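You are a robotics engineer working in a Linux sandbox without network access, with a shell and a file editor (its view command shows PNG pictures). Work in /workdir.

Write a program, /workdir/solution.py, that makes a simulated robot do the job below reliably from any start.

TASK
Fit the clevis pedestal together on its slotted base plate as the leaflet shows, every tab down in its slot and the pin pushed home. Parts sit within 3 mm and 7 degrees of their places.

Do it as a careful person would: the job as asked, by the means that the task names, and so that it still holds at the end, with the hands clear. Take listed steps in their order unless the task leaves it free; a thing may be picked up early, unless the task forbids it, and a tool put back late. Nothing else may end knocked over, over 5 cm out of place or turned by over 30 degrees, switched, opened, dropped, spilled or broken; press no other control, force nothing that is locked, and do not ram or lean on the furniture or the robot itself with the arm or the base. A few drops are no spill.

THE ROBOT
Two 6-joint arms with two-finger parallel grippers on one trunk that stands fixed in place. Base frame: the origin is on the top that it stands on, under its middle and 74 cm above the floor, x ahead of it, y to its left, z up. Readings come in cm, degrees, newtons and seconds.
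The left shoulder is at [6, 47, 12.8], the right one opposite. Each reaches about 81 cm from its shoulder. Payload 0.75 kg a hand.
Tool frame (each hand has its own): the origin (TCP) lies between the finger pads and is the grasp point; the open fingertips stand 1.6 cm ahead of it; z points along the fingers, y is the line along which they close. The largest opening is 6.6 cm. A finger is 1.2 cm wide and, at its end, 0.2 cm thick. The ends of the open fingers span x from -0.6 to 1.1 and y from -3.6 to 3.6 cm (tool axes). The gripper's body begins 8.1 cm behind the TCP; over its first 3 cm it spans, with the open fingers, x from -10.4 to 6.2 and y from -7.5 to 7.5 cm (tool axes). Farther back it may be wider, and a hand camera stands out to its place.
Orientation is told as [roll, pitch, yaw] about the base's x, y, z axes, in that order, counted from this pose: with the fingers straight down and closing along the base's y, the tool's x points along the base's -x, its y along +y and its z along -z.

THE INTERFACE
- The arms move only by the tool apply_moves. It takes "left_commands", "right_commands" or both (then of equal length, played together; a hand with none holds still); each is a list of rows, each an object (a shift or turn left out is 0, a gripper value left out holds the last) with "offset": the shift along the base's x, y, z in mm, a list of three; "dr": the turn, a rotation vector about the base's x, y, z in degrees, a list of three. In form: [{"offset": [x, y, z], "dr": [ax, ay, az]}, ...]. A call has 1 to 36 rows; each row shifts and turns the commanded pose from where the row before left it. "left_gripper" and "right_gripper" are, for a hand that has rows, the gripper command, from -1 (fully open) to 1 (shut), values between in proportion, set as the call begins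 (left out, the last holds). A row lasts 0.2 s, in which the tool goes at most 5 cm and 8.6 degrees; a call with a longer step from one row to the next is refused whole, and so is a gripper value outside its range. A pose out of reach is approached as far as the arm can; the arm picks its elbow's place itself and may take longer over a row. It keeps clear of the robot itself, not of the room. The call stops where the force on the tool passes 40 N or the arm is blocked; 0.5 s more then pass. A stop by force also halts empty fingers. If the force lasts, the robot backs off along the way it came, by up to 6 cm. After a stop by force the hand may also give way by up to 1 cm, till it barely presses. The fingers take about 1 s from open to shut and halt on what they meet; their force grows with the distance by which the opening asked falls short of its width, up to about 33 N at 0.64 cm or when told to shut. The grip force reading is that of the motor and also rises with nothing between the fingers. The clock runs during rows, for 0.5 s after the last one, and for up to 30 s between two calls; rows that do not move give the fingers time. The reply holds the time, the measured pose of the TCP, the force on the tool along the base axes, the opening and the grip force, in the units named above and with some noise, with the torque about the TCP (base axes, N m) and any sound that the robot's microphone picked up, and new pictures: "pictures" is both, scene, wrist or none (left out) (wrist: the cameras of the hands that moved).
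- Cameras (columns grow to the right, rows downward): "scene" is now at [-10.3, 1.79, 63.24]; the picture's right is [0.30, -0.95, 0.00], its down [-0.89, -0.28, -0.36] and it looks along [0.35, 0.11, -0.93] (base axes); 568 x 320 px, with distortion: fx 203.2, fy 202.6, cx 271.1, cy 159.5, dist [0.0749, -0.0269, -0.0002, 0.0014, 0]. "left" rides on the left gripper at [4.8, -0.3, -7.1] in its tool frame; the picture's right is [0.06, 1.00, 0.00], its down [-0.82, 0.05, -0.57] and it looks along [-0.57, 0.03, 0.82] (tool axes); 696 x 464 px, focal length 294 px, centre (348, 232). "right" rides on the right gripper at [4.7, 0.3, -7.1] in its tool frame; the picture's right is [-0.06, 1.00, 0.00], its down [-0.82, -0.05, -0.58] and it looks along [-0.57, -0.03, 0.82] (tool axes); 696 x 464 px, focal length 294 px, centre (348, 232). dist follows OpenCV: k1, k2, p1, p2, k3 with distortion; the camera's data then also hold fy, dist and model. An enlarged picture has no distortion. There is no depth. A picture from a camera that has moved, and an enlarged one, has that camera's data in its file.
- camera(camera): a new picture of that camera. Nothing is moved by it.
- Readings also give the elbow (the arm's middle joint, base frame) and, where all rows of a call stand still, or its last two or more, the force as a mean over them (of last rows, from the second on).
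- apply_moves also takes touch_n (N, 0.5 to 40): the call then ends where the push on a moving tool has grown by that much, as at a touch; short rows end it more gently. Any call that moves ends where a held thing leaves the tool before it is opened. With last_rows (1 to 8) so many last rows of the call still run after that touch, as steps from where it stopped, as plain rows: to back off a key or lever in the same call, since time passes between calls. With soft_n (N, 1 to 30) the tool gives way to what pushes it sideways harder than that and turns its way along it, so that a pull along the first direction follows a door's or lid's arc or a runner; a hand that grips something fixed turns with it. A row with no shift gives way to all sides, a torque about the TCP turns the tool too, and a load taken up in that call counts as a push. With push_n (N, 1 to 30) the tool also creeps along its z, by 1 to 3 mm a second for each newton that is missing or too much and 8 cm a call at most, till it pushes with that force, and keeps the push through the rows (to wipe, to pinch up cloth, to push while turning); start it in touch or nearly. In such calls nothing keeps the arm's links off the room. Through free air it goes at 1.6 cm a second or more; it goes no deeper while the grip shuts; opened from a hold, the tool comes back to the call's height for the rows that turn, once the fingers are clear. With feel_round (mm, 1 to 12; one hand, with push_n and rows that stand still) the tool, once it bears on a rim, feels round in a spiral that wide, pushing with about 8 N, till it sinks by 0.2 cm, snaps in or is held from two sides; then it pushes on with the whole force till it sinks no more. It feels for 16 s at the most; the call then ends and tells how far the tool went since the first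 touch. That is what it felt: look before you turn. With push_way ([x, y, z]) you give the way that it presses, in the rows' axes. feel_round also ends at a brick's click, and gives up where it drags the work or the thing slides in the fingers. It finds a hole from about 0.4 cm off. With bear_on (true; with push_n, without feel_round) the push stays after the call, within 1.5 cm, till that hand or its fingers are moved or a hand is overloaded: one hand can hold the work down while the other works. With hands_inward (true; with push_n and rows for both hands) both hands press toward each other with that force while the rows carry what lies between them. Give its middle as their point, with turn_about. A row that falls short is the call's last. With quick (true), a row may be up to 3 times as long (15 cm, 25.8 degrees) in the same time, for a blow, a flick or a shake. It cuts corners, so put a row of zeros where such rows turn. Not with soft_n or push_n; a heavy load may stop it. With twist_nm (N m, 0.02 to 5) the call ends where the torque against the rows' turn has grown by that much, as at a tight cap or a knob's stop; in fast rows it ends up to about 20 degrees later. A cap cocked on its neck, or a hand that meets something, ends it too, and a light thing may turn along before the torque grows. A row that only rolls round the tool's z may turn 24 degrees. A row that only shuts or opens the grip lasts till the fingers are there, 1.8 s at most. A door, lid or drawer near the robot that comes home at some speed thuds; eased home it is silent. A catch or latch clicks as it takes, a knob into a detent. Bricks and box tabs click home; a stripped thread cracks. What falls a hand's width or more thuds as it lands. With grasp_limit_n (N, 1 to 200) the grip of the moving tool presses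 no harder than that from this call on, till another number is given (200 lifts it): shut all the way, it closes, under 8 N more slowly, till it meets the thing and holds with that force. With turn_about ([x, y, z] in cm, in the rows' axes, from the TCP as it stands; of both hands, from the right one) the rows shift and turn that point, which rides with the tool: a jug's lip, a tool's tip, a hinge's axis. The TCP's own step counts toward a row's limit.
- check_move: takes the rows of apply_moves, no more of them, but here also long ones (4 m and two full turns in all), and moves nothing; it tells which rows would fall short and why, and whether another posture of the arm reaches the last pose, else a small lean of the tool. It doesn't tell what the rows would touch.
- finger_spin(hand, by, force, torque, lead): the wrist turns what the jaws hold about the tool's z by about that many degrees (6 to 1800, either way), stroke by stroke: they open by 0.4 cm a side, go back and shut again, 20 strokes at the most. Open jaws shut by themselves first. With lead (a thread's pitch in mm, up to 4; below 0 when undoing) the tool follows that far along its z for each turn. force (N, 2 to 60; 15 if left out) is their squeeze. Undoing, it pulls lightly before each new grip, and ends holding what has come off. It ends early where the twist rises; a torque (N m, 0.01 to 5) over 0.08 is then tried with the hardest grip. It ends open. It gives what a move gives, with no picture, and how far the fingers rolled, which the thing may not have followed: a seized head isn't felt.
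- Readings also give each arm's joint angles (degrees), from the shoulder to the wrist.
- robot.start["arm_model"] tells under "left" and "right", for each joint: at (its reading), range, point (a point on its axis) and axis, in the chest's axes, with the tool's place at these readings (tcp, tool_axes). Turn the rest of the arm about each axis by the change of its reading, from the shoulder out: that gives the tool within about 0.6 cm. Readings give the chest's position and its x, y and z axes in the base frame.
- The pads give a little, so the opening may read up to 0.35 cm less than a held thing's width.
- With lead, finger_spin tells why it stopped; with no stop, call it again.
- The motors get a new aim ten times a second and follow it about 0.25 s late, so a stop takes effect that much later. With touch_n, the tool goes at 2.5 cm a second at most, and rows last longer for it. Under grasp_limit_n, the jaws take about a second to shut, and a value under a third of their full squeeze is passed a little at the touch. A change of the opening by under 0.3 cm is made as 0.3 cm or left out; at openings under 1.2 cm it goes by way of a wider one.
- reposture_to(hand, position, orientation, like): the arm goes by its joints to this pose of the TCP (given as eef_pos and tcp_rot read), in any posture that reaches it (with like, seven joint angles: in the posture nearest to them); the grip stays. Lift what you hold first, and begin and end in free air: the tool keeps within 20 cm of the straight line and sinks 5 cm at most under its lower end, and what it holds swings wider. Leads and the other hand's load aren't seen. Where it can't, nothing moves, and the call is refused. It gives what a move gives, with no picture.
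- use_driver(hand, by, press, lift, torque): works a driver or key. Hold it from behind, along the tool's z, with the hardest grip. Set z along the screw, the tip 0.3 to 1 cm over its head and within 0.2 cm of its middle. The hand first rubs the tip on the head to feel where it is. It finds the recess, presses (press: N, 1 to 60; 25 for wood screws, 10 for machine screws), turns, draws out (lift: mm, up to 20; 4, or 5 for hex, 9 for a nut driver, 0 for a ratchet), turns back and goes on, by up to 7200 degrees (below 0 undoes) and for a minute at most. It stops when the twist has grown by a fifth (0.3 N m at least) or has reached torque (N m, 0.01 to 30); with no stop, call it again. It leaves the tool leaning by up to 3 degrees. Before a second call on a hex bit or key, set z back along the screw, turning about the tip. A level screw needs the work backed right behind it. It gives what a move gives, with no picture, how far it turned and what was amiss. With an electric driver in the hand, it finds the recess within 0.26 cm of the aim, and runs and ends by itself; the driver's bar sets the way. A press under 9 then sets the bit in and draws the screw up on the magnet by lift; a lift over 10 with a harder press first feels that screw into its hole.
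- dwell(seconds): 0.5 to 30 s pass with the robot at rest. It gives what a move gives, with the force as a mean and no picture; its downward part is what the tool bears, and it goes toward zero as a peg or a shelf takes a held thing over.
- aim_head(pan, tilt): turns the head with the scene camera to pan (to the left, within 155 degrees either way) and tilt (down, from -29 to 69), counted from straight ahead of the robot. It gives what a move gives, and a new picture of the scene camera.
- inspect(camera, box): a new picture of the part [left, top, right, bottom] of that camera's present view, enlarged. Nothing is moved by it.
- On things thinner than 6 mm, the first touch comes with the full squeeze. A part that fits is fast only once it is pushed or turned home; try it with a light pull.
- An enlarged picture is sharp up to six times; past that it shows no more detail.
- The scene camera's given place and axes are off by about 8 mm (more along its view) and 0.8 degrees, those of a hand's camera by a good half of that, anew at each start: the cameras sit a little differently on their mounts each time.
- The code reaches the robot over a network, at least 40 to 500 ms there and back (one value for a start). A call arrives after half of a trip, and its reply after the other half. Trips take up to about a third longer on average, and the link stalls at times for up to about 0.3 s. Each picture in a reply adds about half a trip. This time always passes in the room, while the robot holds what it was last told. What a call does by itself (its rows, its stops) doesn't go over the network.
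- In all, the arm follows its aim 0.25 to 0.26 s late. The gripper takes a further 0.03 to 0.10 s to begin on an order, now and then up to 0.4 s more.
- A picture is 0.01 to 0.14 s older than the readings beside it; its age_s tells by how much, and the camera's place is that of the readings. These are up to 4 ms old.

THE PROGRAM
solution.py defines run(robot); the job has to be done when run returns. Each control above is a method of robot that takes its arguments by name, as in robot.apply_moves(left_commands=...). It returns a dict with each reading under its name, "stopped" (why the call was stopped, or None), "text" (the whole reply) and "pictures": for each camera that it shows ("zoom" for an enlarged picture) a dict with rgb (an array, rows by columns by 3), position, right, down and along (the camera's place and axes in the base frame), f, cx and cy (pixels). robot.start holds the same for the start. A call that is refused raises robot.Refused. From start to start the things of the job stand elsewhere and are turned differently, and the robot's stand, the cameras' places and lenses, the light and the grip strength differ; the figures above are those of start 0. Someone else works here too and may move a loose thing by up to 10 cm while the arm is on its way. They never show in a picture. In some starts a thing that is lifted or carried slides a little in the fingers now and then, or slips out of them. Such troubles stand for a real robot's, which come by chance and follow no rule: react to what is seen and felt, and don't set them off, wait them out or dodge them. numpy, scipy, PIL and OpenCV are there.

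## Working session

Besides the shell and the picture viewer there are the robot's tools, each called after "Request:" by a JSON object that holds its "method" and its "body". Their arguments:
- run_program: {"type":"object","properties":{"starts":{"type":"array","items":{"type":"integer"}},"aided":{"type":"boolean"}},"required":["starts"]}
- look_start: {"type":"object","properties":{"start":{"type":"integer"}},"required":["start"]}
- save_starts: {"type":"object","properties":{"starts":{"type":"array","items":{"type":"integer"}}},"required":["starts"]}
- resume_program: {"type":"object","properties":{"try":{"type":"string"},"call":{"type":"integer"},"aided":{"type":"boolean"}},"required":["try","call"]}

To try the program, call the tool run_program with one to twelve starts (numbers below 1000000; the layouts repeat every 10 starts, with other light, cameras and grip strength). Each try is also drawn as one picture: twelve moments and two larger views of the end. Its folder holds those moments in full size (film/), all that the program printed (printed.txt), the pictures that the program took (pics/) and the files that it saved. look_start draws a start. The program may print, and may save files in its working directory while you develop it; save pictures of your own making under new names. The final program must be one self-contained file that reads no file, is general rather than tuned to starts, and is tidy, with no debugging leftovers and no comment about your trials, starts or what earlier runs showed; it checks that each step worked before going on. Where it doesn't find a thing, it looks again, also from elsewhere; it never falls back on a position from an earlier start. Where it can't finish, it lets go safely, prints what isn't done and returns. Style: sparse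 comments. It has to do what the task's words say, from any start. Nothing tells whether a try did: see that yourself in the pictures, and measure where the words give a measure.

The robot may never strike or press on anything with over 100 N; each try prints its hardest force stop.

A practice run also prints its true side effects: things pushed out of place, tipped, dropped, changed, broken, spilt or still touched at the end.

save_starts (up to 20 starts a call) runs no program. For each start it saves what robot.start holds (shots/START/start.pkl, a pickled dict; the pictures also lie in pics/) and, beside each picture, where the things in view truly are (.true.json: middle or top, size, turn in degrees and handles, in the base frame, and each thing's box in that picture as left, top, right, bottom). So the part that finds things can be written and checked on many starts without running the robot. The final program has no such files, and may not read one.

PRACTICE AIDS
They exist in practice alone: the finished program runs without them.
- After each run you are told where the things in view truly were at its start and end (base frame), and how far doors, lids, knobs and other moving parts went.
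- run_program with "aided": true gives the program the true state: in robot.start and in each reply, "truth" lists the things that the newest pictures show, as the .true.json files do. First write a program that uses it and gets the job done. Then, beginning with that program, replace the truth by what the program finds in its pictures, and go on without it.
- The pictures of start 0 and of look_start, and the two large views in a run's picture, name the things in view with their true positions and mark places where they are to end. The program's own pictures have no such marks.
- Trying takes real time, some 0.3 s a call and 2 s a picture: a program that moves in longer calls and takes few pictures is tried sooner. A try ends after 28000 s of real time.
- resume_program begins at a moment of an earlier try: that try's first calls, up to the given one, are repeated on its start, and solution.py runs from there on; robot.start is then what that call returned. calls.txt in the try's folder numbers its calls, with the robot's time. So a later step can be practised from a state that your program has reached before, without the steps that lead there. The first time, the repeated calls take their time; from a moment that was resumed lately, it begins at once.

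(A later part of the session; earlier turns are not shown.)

```bash
cd /workdir && cat src/a_geom.py src/c_parts.py src/e_arm.py
```

```text
"""Fits the clevis pedestal together: edge models track the parts, one hand sets them, the other watches.

Lengths are in mm and angles in radians; poses are 4x4 matrices in the base frame.
"""
from contextlib import suppress
from copy import copy
from functools import cached_property
from itertools import product

import cv2
import numpy as np
from scipy.spatial import ConvexHull, cKDTree
from scipy.spatial.transform import Rotation

DEG = np.pi / 180
X, Y, Z = np.eye(3)


# ---------------------------------------------------------------- geometry

def rot(w):
    return cv2.Rodrigues(np.asarray(w, float))[0]


def rotvec(R):
    return Rotation.from_matrix(R[:3, :3]).as_rotvec()


def pose(p=(0, 0, 0), R=None):
    T = np.eye(4)
    T[:3, 3] = p
    if R is not None:
        T[:3, :3] = R
    return T


def level(x, y, z, yaw=0.0):
    return pose((x, y, z), rot(Z * yaw))


def inv(T):
    return pose(-T[:3, :3].T @ T[:3, 3], T[:3, :3].T)


def carry(T, p):
    return np.asarray(p, float) @ T[:3, :3].T + T[:3, 3]


def shifted(T, d):
    return pose(T[:3, 3] + d, T[:3, :3])


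def motion(twist, pivot):
    """The rigid motion that turns by twist[3:] about the pivot and shifts by twist[:3]."""
    R = rot(twist[3:])
    return pose(pivot + twist[:3] - R @ pivot, R)


def gap(A, B):
    """Shift and turn that lead from pose B to pose A."""
    return np.r_[A[:3, 3] - B[:3, 3], rotvec(A[:3, :3] @ B[:3, :3].T)]


def yaw_of(T):
    return np.arctan2(T[1, 0], T[0, 0])


def wrap(a, period=2 * np.pi):
    return (a + period / 2) % period - period / 2


def norm(v):
    return float(np.linalg.norm(v))


def unit(v):
    return v / (np.linalg.norm(v, axis=-1, keepdims=True) + 1e-12)


def spread(mm, degrees, axes=None):
    """Square root of a pose covariance with these deviations along and about the axes."""
    R = np.eye(3) if axes is None else axes[:3, :3]
    sigma = np.r_[np.ones(3) * mm, np.ones(3) * degrees * DEG]
    return (np.kron(np.eye(2), R) * sigma)[:, sigma > 0]


# ---------------------------------------------------------------- the parts

PLATE, TAB, WEB = 6.0, 5.5, 50.0
PAIR = (-1, 1)


def upright(outline, *holes, thickness=5.0):
    return Shape(Prism([outline, *holes], -thickness / 2, thickness / 2, UPRIGHT, 1.0))


WEB_SLOTS = [box(23 * i, 18 * j, 22.5, 5.5) for i in PAIR for j in PAIR]
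BASE = Shape(Prism([rounded(190, 130, 3.5), *WEB_SLOTS, *(box(66 * i, 0, 24.5, 5.5) for i in PAIR),
                    *(box(45 * i, 40 * j, 5.5, 16.5) for i in (-1, 0, 1) for j in PAIR),
                    *(circle(78 * i, 48 * j, 7.25) for i in PAIR for j in PAIR)], -PLATE, 0))
TOP = Shape(Prism([rounded(120, 56, 3.2), *WEB_SLOTS, *(box(13 * i, 0, 6.5, 20.5) for i in PAIR)], -3, 3, step=1.0))
LONG = upright([(-60, 0), *tab(-23, 22, 0, -TAB), *tab(23, 22, 0, -TAB), (60, 0)]
               + [(-60, WEB), *notch(-45, 5.6, WEB, 24.7), *tab(-23, 22, WEB, TAB), *notch(0, 5.6, WEB, 24.7),
                  *tab(23, 22, WEB, TAB), *notch(45, 5.6, WEB, 24.7), (60, WEB)][::-1])
CROSS = upright([(-55, 0), *tab(-40, 16, 0, -TAB), *notch(-18, 5.6, 0, 25.3), *notch(18, 5.6, 0, 25.3),
                 *tab(40, 16, 0, -TAB), (55, 0), (55, 8), (28, WEB), (-28, WEB), (-55, 8)])
GUSSET = upright([(-20, 0), *tab(-2, 24, 0, -TAB), (20, 0), (20, 8), (-8, 44), (-20, 44)])
LUG_SIDE = [(22, 0), (19.9, 27.5), (18.1, 34.5), (13.7, 40.5), (7.3, 44.5)]
LUG = upright([*tab(0, 20, 0, -TAB), *LUG_SIDE, (0, 46), *((-x, z) for x, z in LUG_SIDE[::-1])],
              circle(0, 26, 8.4), thickness=6.0)
BOSS = Shape(Lathe([(4.4, -TAB), (5.8, -TAB), (7, -4.3), (7, 0), (11, 0), (11, 13), (10, 14), (5.3, 14), (4.4, 13.1)]))
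PIN = Shape(Lathe([(0, -14), (10.5, -14), (12, -12.5), (12, 0), (8, 0), (8, 53.5), (5.5, 56), (0, 56)], LENGTHWISE))


TABLE, STEEL, WOOD, BRASS = range(4)
TIP = np.array([2.7, 0, 16])


def spun(axis, count):
    return [rot(axis * 2 * np.pi * k / count) for k in range(count)]


def rails(length, thickness=5.0):
    return Shape(*(Prism([box(0, side * (thickness / 2 + 3.6), length, 5)], -TAB, 8.5) for side in PAIR))


def pinch(middle, axis, width, depth, cost, count=48):
    """Fingertip poses from all round that close along the axis and go past the middle by the depth."""
    aheads = [R @ (X if axis[2] else -Z) for R in spun(axis, count)]
    return [(pose(middle + ahead * depth, np.array([np.cross(axis, ahead) * side, axis * side, ahead]).T), width, cost)
            for side in PAIR for ahead in aheads]


def faces(shape, *places):
    """Pinches on a plate's faces: at the given places and costs and, dearer, all over it."""
    plate, = shape.solids
    axis, width = np.abs(plate.axes[:, 2]), (plate.high - plate.low)[2]
    found = [row for *place, cost in places for row in pinch(plate.axes[:, :2] @ place, axis, width, 0, cost)]
    inner = cv2.distanceTransform(plate.solid.astype(np.uint8), cv2.DIST_L2, 3) * plate.CELL > 3
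    for cell in np.argwhere(inner[26::50, 26::50]) * 50 + 26:
        middle = plate.axes[:, :2] @ (cell[::-1] * plate.CELL + plate.corner)
        rows = pinch(middle, axis, width, 0, 1.6 + norm(middle - shape.middle) / 30, 24)
        behind = np.array([carry(T, -8 * Z) for T, _, _ in rows])
        deep = plate.hides(behind + 9 * axis, behind - 9 * axis)
        found += [(T, width, cost + 1.5 * (not good)) for (T, _, cost), good in zip(rows, deep)]
    return found


def rims(axis, width, *places):
    """Pinches across an upright plate's rims: deep ones, and ones whose fingertips end short of its far face."""
    found = []
    for x, z, cost in places:
        found += pinch((x, 0, z), axis, width, 8, cost + 1.2, 24)
        found += [(shifted(T, Y * np.sign(T[1, 2]) * (2.2 - abs(T[1, 3]) - 4.7 * abs(T[1, 0]))), *rest)
                  for T, *rest in pinch((x, 0, z), axis, width, 2.2, cost + 1.8, 24)]
    return found


class Kind:
    """A sort of part.

    seats: its places on the base plate; out: the way out of them; gates: how far out it meets each opening;
    berth: how far along its own x it keeps off its neighbour while it comes down;
    short: how far out the fingers have to leave it; crown: where it is pressed home;
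    turns: the rotations that leave it alike; rests: how it can stand or lie; rack: what holds it on a board;
    pinches: poses of the fingertips on it, each with the width held and a cost.
    """

    def __init__(self, name, shape, seats, turns, rests, rack=None, pinches=(), crown=(0, 0, 0),
                 gates=(TAB,), out=Z, berth=0, short=0, hues=(STEEL,)):
        self.name, self.shape, self.seats, self.rests, self.rack, self.berth = name, shape, seats, rests, rack, berth
        self.crown, self.gates, self.out, self.short, self.hues = np.array(crown), gates, out, short, hues
        self.turns = np.array([pose(R=R) for R in turns])
        self.centre = np.mean(turns, axis=0) @ shape.middle
        self.footing = -(rack or shape).cloud[:, 2].min()
        tips, self.widths, self.costs = map(np.array, zip(*pinches))
        self.grips = tips @ pose(-TIP)

    def heights(self, turns, raised):
        """Of the part's middle in these attitudes, on the table or on a board."""
        bare = -(turns[:, 2] @ (self.shape.cloud - self.shape.middle).T).min(1)
        return PLATE + np.where(turns[:, 2, 2] > 0.999, self.shape.middle[2] + self.footing, bare) if raised else bare


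SIDES = [FLAT, UPRIGHT, UPRIGHT.T]
PLINTH = Kind('base plate', BASE, [], spun(Z, 2), [FLAT], None,
              [row for j in PAIR for middle, axis in (((78, 58.8 * j, -2), Y), ((88.8, 48 * j, -2), X))
               for row in pinch(middle, axis, 12.4, 2, 0)])
STEPS = [
    Kind('long web', LONG, [level(0, 18 * j, 0) for j in PAIR], spun(Z, 2), SIDES, rails(121),
         faces(LONG, (0, 29, 0), (23, 28, 0.6), (0, 13, 0.5), (44, 13, 1.5))
         + rims(Z, WEB, (6.5, 25, 0.5), (53, 25, 2)) + rims(Z, 61, (17, 25, 0), (28, 25, 0.6)), (0, 0, WEB)),
    Kind('cross web', CROSS, [level(45 * i, 0, 0, np.pi / 2) for i in (-1, 0, 1)], spun(Z, 2), SIDES, rails(111),
         faces(CROSS, (2, 33, 0), (0, 20, 0.5), (33, 15, 1.5)) + rims(Z, WEB, (0, 25, 0), (9, 25, 0.2), (25, 25, 1)),
         (0, 0, WEB), gates=(WEB, 24.7, TAB)),
    Kind('end gusset', GUSSET, [level(68, 0, 0), level(-68, 0, 0, np.pi)], [FLAT], SIDES, rails(51),
         faces(GUSSET, (-5, 18, 0), (-1, 14, 0), (-10, 26, 0.3), (5, 12, 0.3), (-10, 9, 0.4))
         + rims(X, 40, (0, 5, 0)) + rims(Z, 49.5, (-10, 19.2, 0)), (-13, 0, 44), berth=10),
    Kind('threaded boss', BOSS, [level(78 * i, 48 * j, 0) for i in PAIR for j in PAIR], spun(Z, 24), spun(X, 4)[:3],
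         None, pinch(9 * Z, Y, 22, 4.5, 0) + pinch(4.25 * Z, Z, 19.5, 7, 1) + pinch(5 * Z, Y, 22, 4, 0.8), (0, 0, 14),
         hues=(WOOD, STEEL)),
    Kind('top plate', TOP, [level(0, 0, WEB + 3)], [a @ b for a in spun(Z, 2) for b in spun(X, 2)], [FLAT],
         Shape(*(Prism([box(36 * i, 0, 8, 44)], -15, -3) for i in PAIR)),
         faces(TOP, (42, 0, 1), (0, 12, 1)) + pinch(0 * X, Y, 56, 2, 0.6) + pinch(11 * X, Y, 56, 6, 0)
         + pinch(30 * X, Y, 56, 8, 1.5) + pinch(48 * X, Y, 56, 10, 2.5), (0, 0, 3)),
    Kind('clevis lug', LUG, [level(13 * i, 0, WEB + PLATE, np.pi / 2) for i in PAIR], spun(Z, 2), SIDES, rails(51, 6),
         faces(LUG, (0, 27, 0), (0, 12, 0.2), (12, 18, 0.5))
         + rims(X, 43, (0, 8, 0.3)) + rims(X, 42, (0, 20, 0)) + rims(Z, 51.5, (0, 20.2, 0.5)), (0, 0, 46)),
    Kind('clevis pin', PIN, [level(-16, 0, WEB + PLATE + 26)], spun(X, 24), [FLAT],
         Shape(*(Prism([box(x, 0, 8, 26)], -16, 0.5) for x in (8, 32))),
         pinch(-7 * X, Y, 24, 5, 0) + pinch(20 * X, Y, 16, 4, 0) + pinch(33 * X, Y, 16, 4, 0.2)
         + pinch(45 * X, Y, 16, 5, 0.5), (-14, 0, 0), gates=(56, 30), out=-X, short=9, hues=(BRASS,)),
]


class Part(Body):
    def __init__(self, kind, T):
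        super().__init__(kind.shape, T)
        self.kind, self.seat, self.home, self.stray, self.presses = kind, None, True, False, 0


def nearest(kind, T, to):
    """The pose that looks like T and is turned least from the other."""
    return T @ kind.turns[np.einsum('ij,kji->k', to[:3, :3].T @ T[:3, :3], kind.turns[:, :3, :3]).argmax()]


def deviation(kind, T, to):
    """By how much such a part is shifted and turned from one pose to the other."""
    turn = rotvec(inv(to) @ nearest(kind, T, to))
    if len(kind.turns) > 4:
        turn = np.cross(turn, kind.out)
    return norm(carry(T, kind.centre) - carry(to, kind.centre)), norm(turn)


def misfit(kind, T, to):
    return np.dot(deviation(kind, T, to), (1, kind.shape.radius))


# ---------------------------------------------------------------- the arms

DOWN = np.diag([-1.0, 1, -1])
WIDEST = 66.0
JOINTS = [0, 1, 3, 4, 5, 6]
STIFFNESS = np.array([57, 160, 175, 52, 120, 8]) * 1000.0
# By how much each joint sags, and by how much more it trails for friction.
LAG = np.array([[0, -0.95, -0.55, 0, 0, 0], [0.3, 0.6, 0.45, 0.12, 0.14, 0.28]]).T * DEG
LAG_RANGE = np.c_[np.full(6, 2 * DEG), 0.6 * LAG[:, 1]]


class Trouble(Exception):
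    pass


class Link:
    """The robot and its newest readings."""

    def __init__(self, robot):
        self.robot, self.readings = robot, robot.start

    def call(self, control, **arguments):
        try:
            reply = getattr(self.robot, control)(**arguments)
        except self.robot.Refused as refusal:
            raise Trouble(f'{control} was refused: {refusal}')
        count(control, reply)  #D
        if 'left_eef_pos' in reply:
            self.readings = reply
        return reply


class Chain:
    """An arm's kinematics."""

    def __init__(self, model, chest):
        self.rest, self.limits = (np.array(model[key])[JOINTS] * DEG for key in ('at', 'range'))
        self.axes, self.points = unit(np.array(model['axis'])[JOINTS]), np.array(model['point'])[JOINTS] * 10 + chest
        self.tool = pose(np.array(model['tcp']) * 10 + chest,
                         Rotation.from_matrix(np.array(model['tool_axes']).T).as_matrix())
        self.shoulder, elbow, wrist = self.points[[1, 2, 4]]
        self.wrist = carry(inv(self.tool), wrist)
        self.span = norm(elbow - self.shoulder) + norm(wrist - elbow)

    def frames(self, q):
        """The tool's pose, and each joint's axis and a point on it."""
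        R, t, axes, points = np.eye(3), np.zeros(3), np.empty((6, 3)), np.empty((6, 3))
        for k, angle in enumerate(q - self.rest):
            axes[k], points[k] = R @ self.axes[k], R @ self.points[k] + t
            R = R @ rot(self.axes[k] * angle)
            t = points[k] - R @ self.points[k]
        return pose(t, R) @ self.tool, axes, points

    def forward(self, q):
        return self.frames(q)[0]

    def twists(self, q, pivot):
        _, axes, points = self.frames(q)
        return np.vstack([np.cross(axes, pivot - points).T, axes.T])

    def inverse(self, T, q):
        for _ in range(40):
            now, axes, points = self.frames(q)
            J = np.vstack([np.cross(axes, now[:3, 3] - points).T / 300, axes.T])
            step = np.linalg.solve(J.T @ J + 1e-7 * np.eye(6), J.T @ (gap(T, now) / [300, 300, 300, 1, 1, 1]))
            size = np.abs(step).max()
            q = q + step * min(1, 0.5 / (size + 1e-12))
            if size < 1e-5:
                break
        return q

    def forearm(self, T):
        """A frame at the wrist whose z points to the elbow."""
        ray = carry(T, self.wrist) - self.shoulder
        side = unit(np.cross(Z, ray))
        along = unit(np.cross(unit(ray), side) * max(self.span ** 2 - ray @ ray, 0) ** 0.5 - ray)
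        return pose(self.shoulder + ray, np.array([np.cross(side, along), side, along]).T)

    def drawn_in(self, T):
        """The pose, moved toward the shoulder on the level if it is too far away."""
        ray = carry(T, self.wrist) - self.shoulder
        excess = norm(ray[:2]) - max((0.975 * self.span) ** 2 - ray[2] ** 2, 0) ** 0.5
        return shifted(T, -unit(ray * [1, 1, 0]) * max(excess, 0))

    def posture(self, T):
        """Joint angles that reach T with room to spare, or None."""
        ray = carry(T, self.wrist) - self.shoulder
        if norm(ray) > 0.985 * self.span or norm(ray[:2]) < 110:
            return None
        q = self.inverse(T, np.array([np.arctan2(ray[1], ray[0]) * self.axes[0, 2], 0.3, 1.5, 0, 1.2, 0]))
        q = wrap(q if wrap(q[4]) > 0 else q * [1, 1, 1, 1, -1, 1] + [0, 0, 0, np.pi, 0, np.pi])
        inside = (q > self.limits[:, 0] + 4 * DEG).all() and (q < self.limits[:, 1] - 4 * DEG).all()
        regular = q[4] > 15 * DEG and abs(q[3]) < 120 * DEG
        return q if inside and regular and norm(gap(T, self.forward(q))) < 0.01 else None


class Arm:
    """Moves one hand to true poses, allowing for the offsets, the sag and the friction of its joints."""

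    def __init__(self, link, name):
        self.link, self.name = link, name
        start = link.robot.start
        self.chain = Chain(start['arm_model'][name], np.array(start['chest position']) * 10)
        self.side = np.sign(self.chain.shoulder[1])
        self.offsets = np.zeros(6)
        self.lose_aim()
        self.lag, self.lag_cov = LAG.copy(), np.tile(np.diag([0.3, 0.15]) ** 2 * DEG ** 2, (6, 1, 1))
        self.opening, self.load, self.hold, self.waiting, self.shunned = WIDEST, None, None, None, []

    def reading(self, key):
        return np.array(self.link.readings[f'{self.name}_{key}'], float)

    def told(self):
        turn = Rotation.from_euler('xyz', self.reading('tcp_rot'), degrees=True).as_matrix()
        return pose(self.reading('eef_pos') * 10, turn @ DOWN)

    def joints(self, told=None):
        return self.chain.inverse(self.told() if told is None else told, self.reading('joint angles')[JOINTS] * DEG)

    @property
    def T(self):
        return self.chain.forward(self.joints() + self.offsets)

    @property
    def width(self):
        return float(self.reading('width')) * 10

    def reaches(self, T):
        return self.chain.posture(T) is not None

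    def allowed(self, T, opening):
        """Whether the robot lets fingers that are so far open come this near to the arm's own foot."""
        inward = (self.chain.shoulder - T[:3, 3]) * [1, 1, 0]
        if norm(inward) > 200:
            return True
        wider = T[:3, 1] * np.sign(T[:3, 1] @ inward) * (opening - self.width) / 2
        T = self.chain.forward(self.chain.posture(T) - self.offsets)
        T = shifted(T, wider + 12 * unit(inward))
        way = [self.aim, pose(T[:3, 3] - 60 * unit(inward) + 120 * Z, T[:3, :3]), T]
        rows = [{'offset': step[:3].tolist(), 'dr': (step[3:] / DEG).tolist()} for step in map(gap, way[1:], way)]
        return 'no clear posture' not in self.link.call('check_move', **{self.name + '_commands': rows})['text']

    def anchor(self):
        """Commands the present pose by the joints, where the commanded pose is not known exactly."""
        if self.adrift:
            aim = shifted(self.told(), 5 * Z)
            with suppress(Trouble):
                self.link.call('reposture_to', hand=self.name, position=(aim[:3, 3] / 10).tolist(),
                               orientation=self.reading('tcp_rot').tolist())
                self.aim, self.drift, self.adrift = aim, np.zeros(6), False

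    def lose_aim(self):
        self.aim, self.drift, self.adrift = self.told(), np.zeros(6), True

    def send(self, aims, **options):
        """Plays the commanded poses, one to a row; tells whether they all ran."""
        rows = []
        for aim in aims:
            step = gap(aim, self.aim)
            count = int(max(norm(step[:3]) / 48, norm(step[3:]) / (8.3 * DEG))) + 1
            rows += [{'offset': (step[:3] / count).tolist(), 'dr': (step[3:] / DEG / count).tolist()}] * count
            self.aim = aim
        options[self.name + '_gripper'] = float(np.clip(1 - 2 * self.opening / WIDEST, -1, 1))
        for first in range(0, len(rows), 36):
            options[self.name + '_commands'] = rows[first:first + 36]
            stopped = self.link.call('apply_moves', **options)['stopped']
            if stopped:
                self.lose_aim()
                raise Trouble(stopped)

    def grip(self, opening, **options):
        self.opening = opening
        self.send([self.aim], **options)
        self.lag_cov[:, 0, 0] += (0.1 * DEG) ** 2

    def follow(self, path, learn):
        """Leads the joints through the path, each commanded ahead by what it is known to trail."""
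        far, aims = min(norm((path[-1] - path[0])[1:5]), 0.5), []
        self.lag += (LAG - self.lag) * far
        for before, q in zip(path, path[1:]):
            self.drift = np.clip(self.drift + (q - before) / (0.02 * DEG), -1, 1)
            aims.append(self.chain.forward(q + self.lag[:, 0] + self.lag[:, 1] * self.drift))
        self.send(aims)
        self.lag_cov += np.diag([0.04 + 0.5 * far, 0.02 + 0.05 * far]) ** 2 * DEG ** 2
        short = (path[-1] - self.joints()).clip(-DEG, DEG)
        for k in np.nonzero((np.abs(self.drift) == 1) & learn & (not self.adrift))[0]:
            h, cov = np.array([1, self.drift[k]]), self.lag_cov[k]
            gain = cov @ h / (h @ cov @ h + ((0.07 + 0.2 * far) * DEG) ** 2)
            self.lag[k] += gain * short[k]
            self.lag_cov[k] = cov - np.outer(gain, h @ cov)
        self.lag = self.lag.clip(LAG - LAG_RANGE, LAG + LAG_RANGE)

    def line(self, q, goal, speed, finish):
        """Joint angles along a straight line, with steps that begin gently and end at about finish mm."""
        q, end = q + self.offsets, self.chain.posture(goal)
        start = self.chain.forward(q)
        if end is None or norm(gap(goal, start) / [60, 60, 60, 0.3, 0.3, 0.3]) < 1:
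            end = self.chain.inverse(goal, q)
        if norm(gap(goal, self.chain.forward(end))) > 0.1:
            raise Trouble(f'a pose is out of the {self.name} arm\'s reach')
        length = max(norm(gap(goal, start)[:3]), 280 * norm(gap(goal, start)[3:]), 200 * np.abs(end - q).max(), 0.01)
        left, step = [0.0], min(finish, speed)
        while left[-1] + step < length:
            left.append(left[-1] + step)
            step = min(1.7 * step, speed, max(0.5 * (length - left[-1]), 8))
        path = []
        for part in 1 - np.array(left[::-1]) / length:
            between = q + (end - q) * part
            T = pose(start[:3, 3] + (goal - start)[:3, 3] * part, self.chain.forward(between)[:3, :3])
            path.append(self.chain.inverse(T, between) - self.offsets)
        return path

    def move(self, *goals, speed=40.0, finish=1.0, learn=True):
        path = [self.joints()]
        for k, goal in enumerate(goals, 1):
            path += self.line(path[-1], goal, speed, finish if k == len(goals) else 6.0)
        self.follow(path, learn)

    def bear(self, steps, point):
        """Plays rows of a tool pose and the force and torque that the tool is to exert at one of its points."""
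        q, aims = self.joints() + self.offsets, []
        for T, wrench in steps:
            q = self.chain.inverse(T, q)
            strain = self.chain.twists(q, carry(T, point)).T @ np.r_[wrench, 0, 0, 0][:6] / STIFFNESS
            aims.append(self.chain.forward(q - self.offsets + self.lag[:, 0] + strain))
        self.drift = np.zeros(6)
        self.send(aims)

    def feel(self, way):
        """Has the robot feel round for the opening on whose rim the load bears."""
        self.link.call('apply_moves', push_n=6, feel_round=3, push_way=way.tolist(),
                       **{self.name + '_commands': [{'offset': [0, 0, 0]}] * 2})
        note('    feel', self.link.readings['text'].split('head pan')[1][20:].strip().replace('\n', ' '))  #D
        self.lose_aim()

    def settle(self, goal, within=0.6, point=(0, 0, 0), tries=4):
        """Corrects until the given point of the tool is that near to its place."""
        for _ in range(tries):
            T = self.T
            if norm(carry(T, point) - carry(goal, point)) < within and norm(gap(T, goal)[3:]) < 0.7 * within * DEG:
                break
            self.move(goal, speed=3.0, finish=0.5)
```

```bash
cd /workdir && cat src/g_bench.py src/fa_survey.py
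```

```text
# ---------------------------------------------------------------- moving about the bench


def facing(p, yaw, lean=0.0):
    """A tool pose whose camera looks along the yaw, with the fingers leaning that way; in degrees."""
    return pose(p, rot(Z * yaw * DEG) @ rot(-Y * lean * DEG) @ DOWN)


def bearing(v):
    return np.arctan2(v[1], v[0]) / DEG


def pillar(x, y, r, top):
    return Hull([(a, b, z) for a, b in circle(x, y, r, 12) for z in (0, top)])


class Bench:
    """What stands where, and how the hands get about without touching it."""

    def __init__(self, robot):
        self.link = Link(robot)
        self.arms = [Arm(self.link, name) for name in ('left', 'right')]
        self.rig = Rig(self.link, self.arms)
        self.built = [Part(PLINTH, np.eye(4))]
        self.loose, self.lost, self.boards, self.racks, self.outline = [], [], [], [], None
        mast = Hull(block(-22, 22, -22, 22, 100, 101) + block(-88, -44, -20, 20, 380, 381))
        feet = [pillar(*arm.chain.shoulder[:2], r, top) for arm in self.arms for r, top in ((104, 20), (58, 170))]
        self.trunk = Body(Shape(pillar(0, 0, 50, 52), Hull(block(-36, 36, -36, 36, 52, 105)), mast, *feet), np.eye(4))

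    def other(self, arm):
        return self.arms[arm is self.arms[0]]

    def holder(self, part):
        return next((arm for arm in self.arms if arm.load is part), None)

    def assembly(self):
        return [Body(body.shape, self.rig.base @ body.T) for body in self.built]

    def things(self):
        return self.assembly() + self.loose + self.boards + self.racks

    def obstacles(self, *but):
        return np.vstack([body.cloud for body in self.things() + [self.trunk] if body not in but])

    def clearings(self, *but):
        """A few places between the arms where the table is barest."""
        spots = np.array(list(product(range(60, 400, 15), range(-240, 241, 15))), float)
        inside = [cv2.pointPolygonTest(self.outline, tuple(spot), True) for spot in spots]
        bare = np.min([cKDTree(self.obstacles(*but)[:, :2]).query(spots)[0], np.array(inside) - 25,
                       np.linalg.norm(spots, axis=1) - 130], axis=0)
        merit, found = np.minimum(bare, 70) - 0.05 * np.abs(spots[:, 1]), []
        for _ in range(5):
            found.append(spots[merit.argmax()])
            merit[np.linalg.norm(spots - found[-1], axis=1) < 70] = -np.inf
        return found

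    @staticmethod
    def bulk(arm, T, width=None):
        """The hand and its load as hulls."""
        load = [Body(arm.load.shape.envelope, T @ arm.hold)] if arm.load else []
        return hand(T, max(arm.width, arm.opening) if width is None else width) + load

    @staticmethod
    def room(hulls, points):
        """The hulls' distance from the points, from the table and from the leaflet behind the trunk."""
        corners = np.vstack([carry(body.T, solid.hull.points) for body in hulls for solid in body.shape.solids])
        low, high = corners.min(0), corners.max(0)
        near = points[((points > low - 40) & (points < high + 40)).all(1)]
        return min(clearance(hulls, near), low[2], low[0] + 85, 40)

    @staticmethod
    def apart(hulls, others):
        return clearance(hulls, np.vstack([body.cloud for body in others]))

    @staticmethod
    def between(arm, start, goal):
        """The poses that the tool passes on a straight move."""
        a, b = (arm.chain.inverse(T, arm.joints()) if (q := arm.chain.posture(T)) is None else q for T in (start, goal))
        for part in np.linspace(0, 1, int(norm(gap(goal, start) * [1, 1, 1, 150, 150, 150]) / 20) + 2):
            yield pose((start + (goal - start) * part)[:3, 3], arm.chain.forward(a + (b - a) * part)[:3, :3])

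    def limb(self, arm, T, width=None):
        return self.bulk(arm, T, width) + [Body(FOREARM, arm.chain.forearm(T))]

    def detour(self, arm, start, goal, points):
        """A stopover, if there is one, that spares carrying the load over high things."""
        a, b = (carry(T @ arm.hold, arm.load.shape.middle)[:2] for T in (start, goal))
        spots = (a + b) / 2 + np.array(list(product(range(-120, 121, 20), repeat=2)))
        high, cost = cKDTree(points[points[:, 2] > 30, :2]), 0
        for end in (a, b):
            near = high.query(end + (spots - end) * np.linspace(0, 1, 20)[:, None, None])[0]
            cost = cost + np.linalg.norm(spots - end, axis=1) * (1 + 8 * (1 - near / 35).clip(0).mean(0))
        straight = list(self.between(arm, start, goal))
        for k in np.argsort(cost)[:(cost < 0.8 * cost[len(cost) // 2] - 40).sum()]:
            T = straight[int((len(straight) - 1) * norm(spots[k] - a) / (norm(spots[k] - a) + norm(spots[k] - b)))]
            T = shifted(T, np.r_[spots[k] - carry(T @ arm.hold, arm.load.shape.middle)[:2], 0])
            if (cv2.pointPolygonTest(self.outline, tuple(spots[k]), True) > 60 and arm.reaches(T)
                    and self.room(self.bulk(arm, shifted(T, 25 * Z)), points) > 14):
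                return [[T]]
        return []

    def ways(self, arm, start, goal, points):
        """Ways up, across and down, the low ones first: straight, or swinging wide of the trunk and the other arm."""
        vias = [(0, via) for via in (self.detour(arm, start, goal, points) if arm.load else []) + [[]]]
        for x, y in ((150, 0), (200, 0), (260, 0), (200, 120)):
            a, b = (shifted(T, X * max(x - T[0, 3], 0) + Y * arm.side * y) for T in (start, goal))
            vias += [(36, [pose(a[:3, 3], b[:3, :3])]), (36, [pose(b[:3, 3], a[:3, :3])]), (36, [a, b])]
        for rise, (handicap, via) in product(range(0, 230, 12), vias):
            way, height = [start], min(start[2, 3], goal[2, 3]) + rise - handicap
            for T in (start, *via, goal):
                T = arm.chain.drawn_in(shifted(T, Z * max(0, height - T[2, 3])))
                way += [T] * (min(norm(gap(T, end)) for end in (way[-1], goal)) > 0.01)
            if rise >= handicap:
                yield way + [goal]

    def route(self, arm, goal, margin):
        """The first way that is clear of the things on the table and of the other arm, or None."""
        other, start = self.other(arm), arm.T
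        points, known = self.obstacles(arm.load, other.load), {}
        standing = np.vstack([body.cloud for body in self.limb(other, other.T)])

        def rooms(T):
            if T.tobytes() not in known:
                limb = self.limb(arm, T)
                known[T.tobytes()] = np.array([self.room(limb[:-1], points), self.room(limb, standing)])
            return known[T.tobytes()]

        def clear(a, b):
            ends = [rooms(T) - 3 for T in (a, b) if T is start or T is goal]
            least = np.min([(margin, margin), *ends], axis=0)
            least[0] = min(least[0], 3) if ends and norm((a - b)[:2, 3]) < 0.5 * abs((a - b)[2, 3]) else margin
            return all((rooms(T) > least).all() for T in self.between(arm, a, b))

        for way in self.ways(arm, start, goal, points) if rooms(goal)[1] > 0 else ():
            legs = sorted(zip(way, way[1:]), key=lambda leg: -norm(gap(*leg)))
            if all(rooms(T).min() > margin and arm.reaches(T) for T in way[1:-1]) and all(clear(*leg) for leg in legs):
                return way[1:]
        return None

    def travel(self, arm, goal, finish=2.0):
        if norm(gap(goal, arm.T) / [4, 4, 4, 0.03, 0.03, 0.03]) < 1:
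            return
        arm.anchor()
        other, way = self.other(arm), self.route(arm, goal, 14)
        if way is None and not other.load and (retreat := self.route(other, self.rest(other), 8)):
            note('    retreat', other.name)  #D
            other.move(*retreat, finish=6)
            way = self.route(arm, goal, 14)
        way = way or self.route(arm, goal, 4)
        if way is None:
            arm.shunned.append(goal)
            raise Trouble(f'no clear way for the {arm.name} hand')
        note('    way', arm.name, *(T[:3, 3].round() for T in way))  #D
        arm.move(*way, speed=28 if arm.load else 42, finish=finish)

    @staticmethod
    def rest(arm):
        return arm.waiting if arm.load else facing((300, 300 * arm.side, 190), -40 * arm.side)

    def park(self):
        for arm in sorted(self.arms, key=lambda arm: bool(arm.load)):
            if norm(gap(arm.T, self.rest(arm))) > 15:
                self.travel(arm, self.rest(arm), finish=6)

    def aimed(self, arm, target, yaw, lean, distance, beyond=0.2):
        """The tool pose whose camera has the target that far ahead and a little beyond the fingertips."""
        T = facing((0, 0, 0), yaw, lean)
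        return shifted(T, target - carry(self.rig.camera(arm.name, T), np.array([0, -beyond, 1]) * distance))

    def lookout(self, arm, body, poses, width):
        """A pose from which this hand sees the body well and is clear of the other arm at all those poses."""
        other, target, now = self.other(arm), body.cloud.mean(0), arm.T
        points = self.obstacles(other.load)
        busy = [piece for T in poses for piece in self.limb(other, T, width)] + [body]
        busy = thinned(np.vstack([piece.cloud for piece in busy]), 8)
        cover = self.assembly() + hand(poses[0], width) + [self.trunk] + [p for p in self.loose if p.at[2] < 60]

        def free(T, margin):
            limb = self.limb(arm, T, WIDEST)
            return self.room(limb, busy) > margin and self.room(limb[:-1], points) > margin - 5 and arm.reaches(T)

        def merit(T):
            camera, seen = self.rig.camera(arm.name, T), thinned(body.cloud, 5)
            seen = seen[~np.any([thing.hides(camera[:3, 3], seen) for thing in cover], axis=0)]
            ray, area = carry(inv(camera), target), len(thinned(seen @ camera[:3, :2], 6))
            return (unit(ray)[2] > 0.9) * area ** 0.5 / (norm(ray) + 250 + 0.1 * norm(gap(T, now)[:3]))

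        options = [(1.2 * merit(now), now)] if free(now, 15) else []
        for yaw, lean in product(bearing(target - arm.chain.shoulder) + np.arange(-60, 61, 20), (20, 32, 44)):
            for T in (self.aimed(arm, target, yaw, lean, distance) for distance in range(170, 330, 25)):
                if free(T, 25):
                    options.append((merit(T), T))
                    break
        return max(options, key=lambda option: option[0], default=(0, self.rest(arm)))[1]


# ---------------------------------------------------------------- finding things

HUES = ((TABLE, 0, 0), (STEEL, 0.24, 0.22), (STEEL, 0.33, 0.1), (STEEL, 0.16, 0.14), (WOOD, 0.47, -0.11),
        (WOOD, 0.3, -0.15), (BRASS, 0.44, -0.49))


def attitudes(kind, tilted):
    """The ways in which a part may be turned: as it rests on the level, or tilted anyhow."""
    k = np.arange(260) + 0.5
    tilts = Rotation.from_euler('zx', np.c_[k * 2.39996, np.arccos(1 - k / 130)]).as_matrix() if tilted else kind.rests
    found, ups, turns = [], [], kind.turns[:, :3, :3]
    for R in tilts:
        if not any((turns @ R[2] @ up).max() > np.cos(9 * DEG) for up in ups):
            ups.append(R[2])
            alike = (turns @ R[2] @ R[2] > 0.999).sum()
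            count = int(np.ceil(kind.shape.radius * (1.0 if tilted else 2.0) / alike))
            found += [spin @ R for spin in spun(Z, count * alike)[:count]]
    return np.array(found)


def sweep(view, shape, turns, heights, pixels, cap, count=8):
    """Scores and poses of the shape's best attitudes with its middle at one of some neighbouring pixels."""
    rows, mean = shape.rows[::-(-len(shape.rows) // 1500) | 1], pixels.mean(0)
    middles = view.on_plane(mean[None], heights[:, None])
    eyes = np.einsum('kij,ki->kj', turns, view.eye - middles) + shape.middle
    a, b = (eyes @ rows[:, k:k + 3].T > (rows[:, :3] * rows[:, k:k + 3]).sum(1) for k in (6, 9))
    run = np.cumsum(np.choose(rows[:, 13].astype(int), [a | b, a & b, a ^ b]) * rows[:, 12], axis=1)
    marks = (np.arange(len(turns))[:, None] + (np.arange(90) + 0.5) / 90).ravel()
    picks = np.searchsorted((run / run[:, -1:] + np.arange(len(turns))[:, None]).ravel(), marks) % len(rows)
    rows = rows[picks].reshape(len(turns), 90, -1)
    seen = ~Body(shape, np.eye(4)).hides(np.repeat(eyes, 90, 0), rows[..., :3].reshape(-1, 3)).reshape(-1, 90)
    points = (rows[..., :3] - shape.middle) @ turns.transpose(0, 2, 1) + middles[:, None]
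    at = view.project(points)
    along = view.project(points + rows[..., 3:6] @ turns.transpose(0, 2, 1)) - at
    weights = (seen * np.linalg.norm(along, axis=2) * run[:, -1:] / 90).astype(np.float32)
    bins = np.round(np.arctan2(along[..., 0], -along[..., 1]) * BINS / np.pi).astype(int) % BINS
    stride = np.array([1, view.size[0]])
    cells = (np.round(at - mean).astype(int) @ stride + bins * view.size.prod()).astype(np.int32)
    gains, steps = 0.62 - np.minimum(view.distances() / np.float32(cap), 1), (pixels @ stride).astype(np.int32)
    scores = np.array([w @ gains.take(c[:, None] + steps, mode='clip') / w.sum() ** 0.5 for w, c in zip(weights, cells)])
    places = view.on_plane(pixels[scores.argmax(1)], heights[:, None])
    return [(scores[k].max(), pose(places[k], turns[k]) @ pose(-shape.middle))
            for k in np.argsort(-scores.max(1))[:count]]


def distinct(kind, leads, count):
    """Parts in the best of these scored poses, no two alike."""
    parts = []
    for _, T in sorted(leads, key=lambda lead: -lead[0]):
        if len(parts) < count and all(misfit(kind, T, part.T) > 7 for part in parts):
            parts.append(Part(kind, T))
    return parts


class Survey:
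    """What a view of the whole table shows, by colours and by edges."""
    STEP = 2

    def __init__(self, view):
        self.view = view
        tone = np.log(cv2.GaussianBlur(view.rgb.astype(np.float32), (0, 0), 1.2)[::self.STEP, ::self.STEP] + 12)
        chroma = tone[..., ::2] - tone[..., 1:2]
        green = chroma.sum(2) < np.percentile(chroma.sum(2), 50)
        chroma -= np.median(chroma[green], axis=0)
        hues = np.array(HUES)
        self.hue = hues[np.linalg.norm(chroma[..., None, :] - hues[:, 1:], axis=3).argmin(2), 0].astype(np.uint8)
        self.corners = cv2.convexHull(cv2.findNonZero(self.grown(self.hue == TABLE, -3).astype(np.uint8)))
        self.table = cv2.fillConvexPoly(np.zeros_like(self.hue), self.corners, 1) > 0

    def outline(self):
        return self.view.on_plane(self.corners[:, 0] * self.STEP, 0)[:, :2].astype(np.float32)

    @staticmethod
    def grown(mask, by):
        disc = cv2.getStructuringElement(cv2.MORPH_ELLIPSE, (2 * abs(by) + 1,) * 2)
        return (cv2.dilate if by > 0 else cv2.erode)(mask.astype(np.uint8), disc) > 0

    def covered(self, *bodies):
        mask = np.zeros(self.hue.shape, bool)
        for body in bodies:
            at = self.view.project(body.cloud) / self.STEP
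            (u0, v0), (u1, v1) = np.clip([at.min(0) - 2, at.max(0) + 3], 0, mask.shape[::-1]).astype(int)
            v, u = np.mgrid[v0:v1, u0:u1].reshape(2, -1)
            if len(u):
                mask[v, u] |= body.hides(self.view.eye, self.view.on_plane(np.c_[u, v] * self.STEP, -30))
        return mask

    def boards(self):
        count, labels, stats, _ = cv2.connectedComponentsWithStats(self.grown(self.hue == WOOD, -1).astype(np.uint8))
        found = []
        for k in range(1, count):
            if stats[k, 4] > 1200:
                points = self.view.on_plane(np.argwhere(labels == k)[:, ::-1] * self.STEP, PLATE)[:, :2]
                corners = cv2.boxPoints(cv2.minAreaRect(points.astype(np.float32)))
                found.append(Body(Shape(Prism([corners], 0, PLATE, step=3)), np.eye(4)))
        return found

    def leads(self, kind, spots, raised, count):
        """Rough poses of such a part at rest with its middle on the spots."""
        pixels, turns, found = np.argwhere(spots), attitudes(kind, False), []
        pixels = pixels[pixels.sum(1) % 2 == 0]
        low, high = (kind.heights(turns, up) for up in (False, True))
        patches = pixels // 36 @ [1000, 1]
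        for patch in np.unique(patches):
            v, u = pixels[patches == patch].T
            heights = high if raised[v, u].mean() > 0.5 else low
            found += sweep(self.view, kind.shape, turns, heights, np.c_[u, v] * self.STEP, 4.5)
        return distinct(kind, found, count)

    def refine(self, part, known, floors):
        """Lays a roughly placed part on the picture; gives its merit and the pixels that it covers."""
        kind, racked = part.kind, any(over(body, part.middle) for body in floors)
        middle = self.view.on_plane(self.view.project(part.middle), kind.heights(part.T[None, :3, :3], racked))
        part.T = shifted(part.T, middle - part.middle)
        ray = np.r_[unit(middle - self.view.eye) * 0.7, 0, 0, 0]
        for mm, degrees in ((2, 3), (0.5, 1)):
            rack = [Body(kind.rack, part.T)] if racked and kind.rack and part.T[2, 2] > 0.99 else []
            match = fit([self.view], [part], known + rack, np.c_[spread((mm, mm, 0), (0.3, 0.3, degrees)), ray], middle,
                        tries=int(mm > 1), crowd=150, rounds=2)
            part.T = match.move @ part.T
            if match.share < 0.4:
                return 0, None
        mask = self.covered(part)
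        pure = np.isin(self.hue[mask], kind.hues).sum() / (mask.sum() + 1)
        part.note = (match.share, match.amount, pure)  #D
        return match.amount * (1 - 0.45 / match.share) * (pure > 0.6), mask

    def find(self, wanted, known, floors):
        """Resting parts of the wanted kinds, among what the known bodies leave unexplained."""
        free = self.grown(self.table, 4) & ~self.grown(self.covered(*known), 3)
        raised, options = self.covered(*floors), []
        for kind in dict.fromkeys(wanted):
            own, fitting = (self.grown(free & np.isin(self.hue, hues), -1) for hues in (kind.hues[:1], kind.hues))
            spots = self.grown(own, 8) & self.grown(self.grown(fitting, 7), -6) & self.grown(self.table, -2)
            if kind.hues[0] == WOOD:
                spots &= ~raised
            for part in self.leads(kind, spots, raised, 6 + 4 * wanted.count(kind)):
                merit, mask = self.refine(part, known, floors)
                options += [(merit, part, mask)] * bool(merit > 4)
        found, taken = [], np.zeros_like(free)
        for _, part, mask in sorted(options, key=lambda option: -option[0]):
            if taken[mask].mean() < 0.3 and sum(p.kind is part.kind for p in found) < wanted.count(part.kind):
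                found.append(part)
                taken |= mask
        return found

    def stains(self, wanted, known, floors):
        """The places of the largest unexplained patches that have a wanted part's colour."""
        free = self.table & ~self.grown(self.covered(*known), 2) & np.isin(self.hue, [kind.hues[0] for kind in wanted])
        free &= (self.hue != WOOD) | ~self.grown(self.covered(*floors), 2)
        _, _, stats, middles = cv2.connectedComponentsWithStats(self.grown(free, -2).astype(np.uint8))
        return [self.view.on_plane(middles[k] * self.STEP, 15) for k in 1 + np.argsort(-stats[1:, 4])[:3]]


class Hunt:
    """Looks for a part that may lie anyhow, among the edges in several views that no known body accounts for."""

    def __init__(self, views, known):
        self.views, self.known, self.marks = [copy(view) for view in views], known, []
        for view in self.views:
            trace = Trace(view, known, [], np.inf)
            pixels, normals, weights, _ = trace.place(np.eye(4), view.eye)
            if len(pixels):
                offsets, strengths = view.crossings(pixels, normals, 3)
                near = strengths * np.exp(-0.5 * (offsets / 1.5) ** 2)
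                pixels += normals * np.take_along_axis(offsets, near.argmax(1)[:, None], 1)
                view.discount((pixels[:, None] + normals[:, None, ::-1] * [[-2, 2], [2, -2]])[near.max(1) > 0.3])
                self.marks.append((view.eye, trace.points, weights * (0.45 - near.max(1))))

    @staticmethod
    def leads(view, kind, turns, heights, place, reach):
        centre, step = np.r_[place[:2], heights.mean()], 1.6 + reach / 100 + kind.shape.radius / 25
        scale = view.f / carry(inv(view.T), centre)[2]
        grid = np.array(list(product(np.arange(-reach, reach + 1, step), repeat=2)))
        pixels = (view.project(centre) + grid[np.linalg.norm(grid, axis=1) < reach] * scale).astype(int)
        pixels = pixels[((pixels > 0) & (pixels < view.size)).all(1)]
        found = sweep(view, kind.shape, turns, heights, pixels, 1.1 * step * scale, 200) if len(pixels) else []
        return distinct(kind, found, 14)

    def refine(self, part, eye):
        """Lays a part on all views, whose distance from the eye is only guessed; gives its merit and its fit."""
        for mm, depth, degrees, rounds in ((3, 18, 7, 4), (1.5, 3, 3, 2), (0.7, 0, 1, 0)):
            S = np.c_[spread(mm, degrees), np.r_[unit(part.middle - eye) * depth, 0, 0, 0]]
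            found = fit(self.views, [part], self.known, S, part.middle, min(rounds, 1), crowd=300, rounds=rounds)
            part.T = found.move @ part.T
        hidden = sum(gains[part.hides(eye, points)].sum() for eye, points, gains in self.marks)
        return found.amount - 0.3 * found.extent + hidden + 10 * min(part.cloud[:, 2].min() + 3, 0), found, part

    def find(self, kind, place):
        """Such a part near the place, whose height is that of the ground there; or None."""
        turns, tried = attitudes(kind, True), []
        heights = place[2] + kind.heights(turns, False)
        for reach in (95, 20):
            tried += [self.refine(part, view.eye) for view in self.views
                      for part in self.leads(view, kind, turns, heights, place, reach)]
            if not tried:
                return None
            merit, found, part = max(tried, key=lambda option: option[0])
            place, heights = part.middle, np.full(len(turns), part.middle[2])
        note('  hunt', kind.name, '%.0f %.2f' % (merit, found.share), found.shares, part.middle, part.T[2, :3], sum(misfit(kind, p.T, part.T) < 3 for _, _, p in tried))  #D
        return part if merit > 45 and found.share > 0.48 else None
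```

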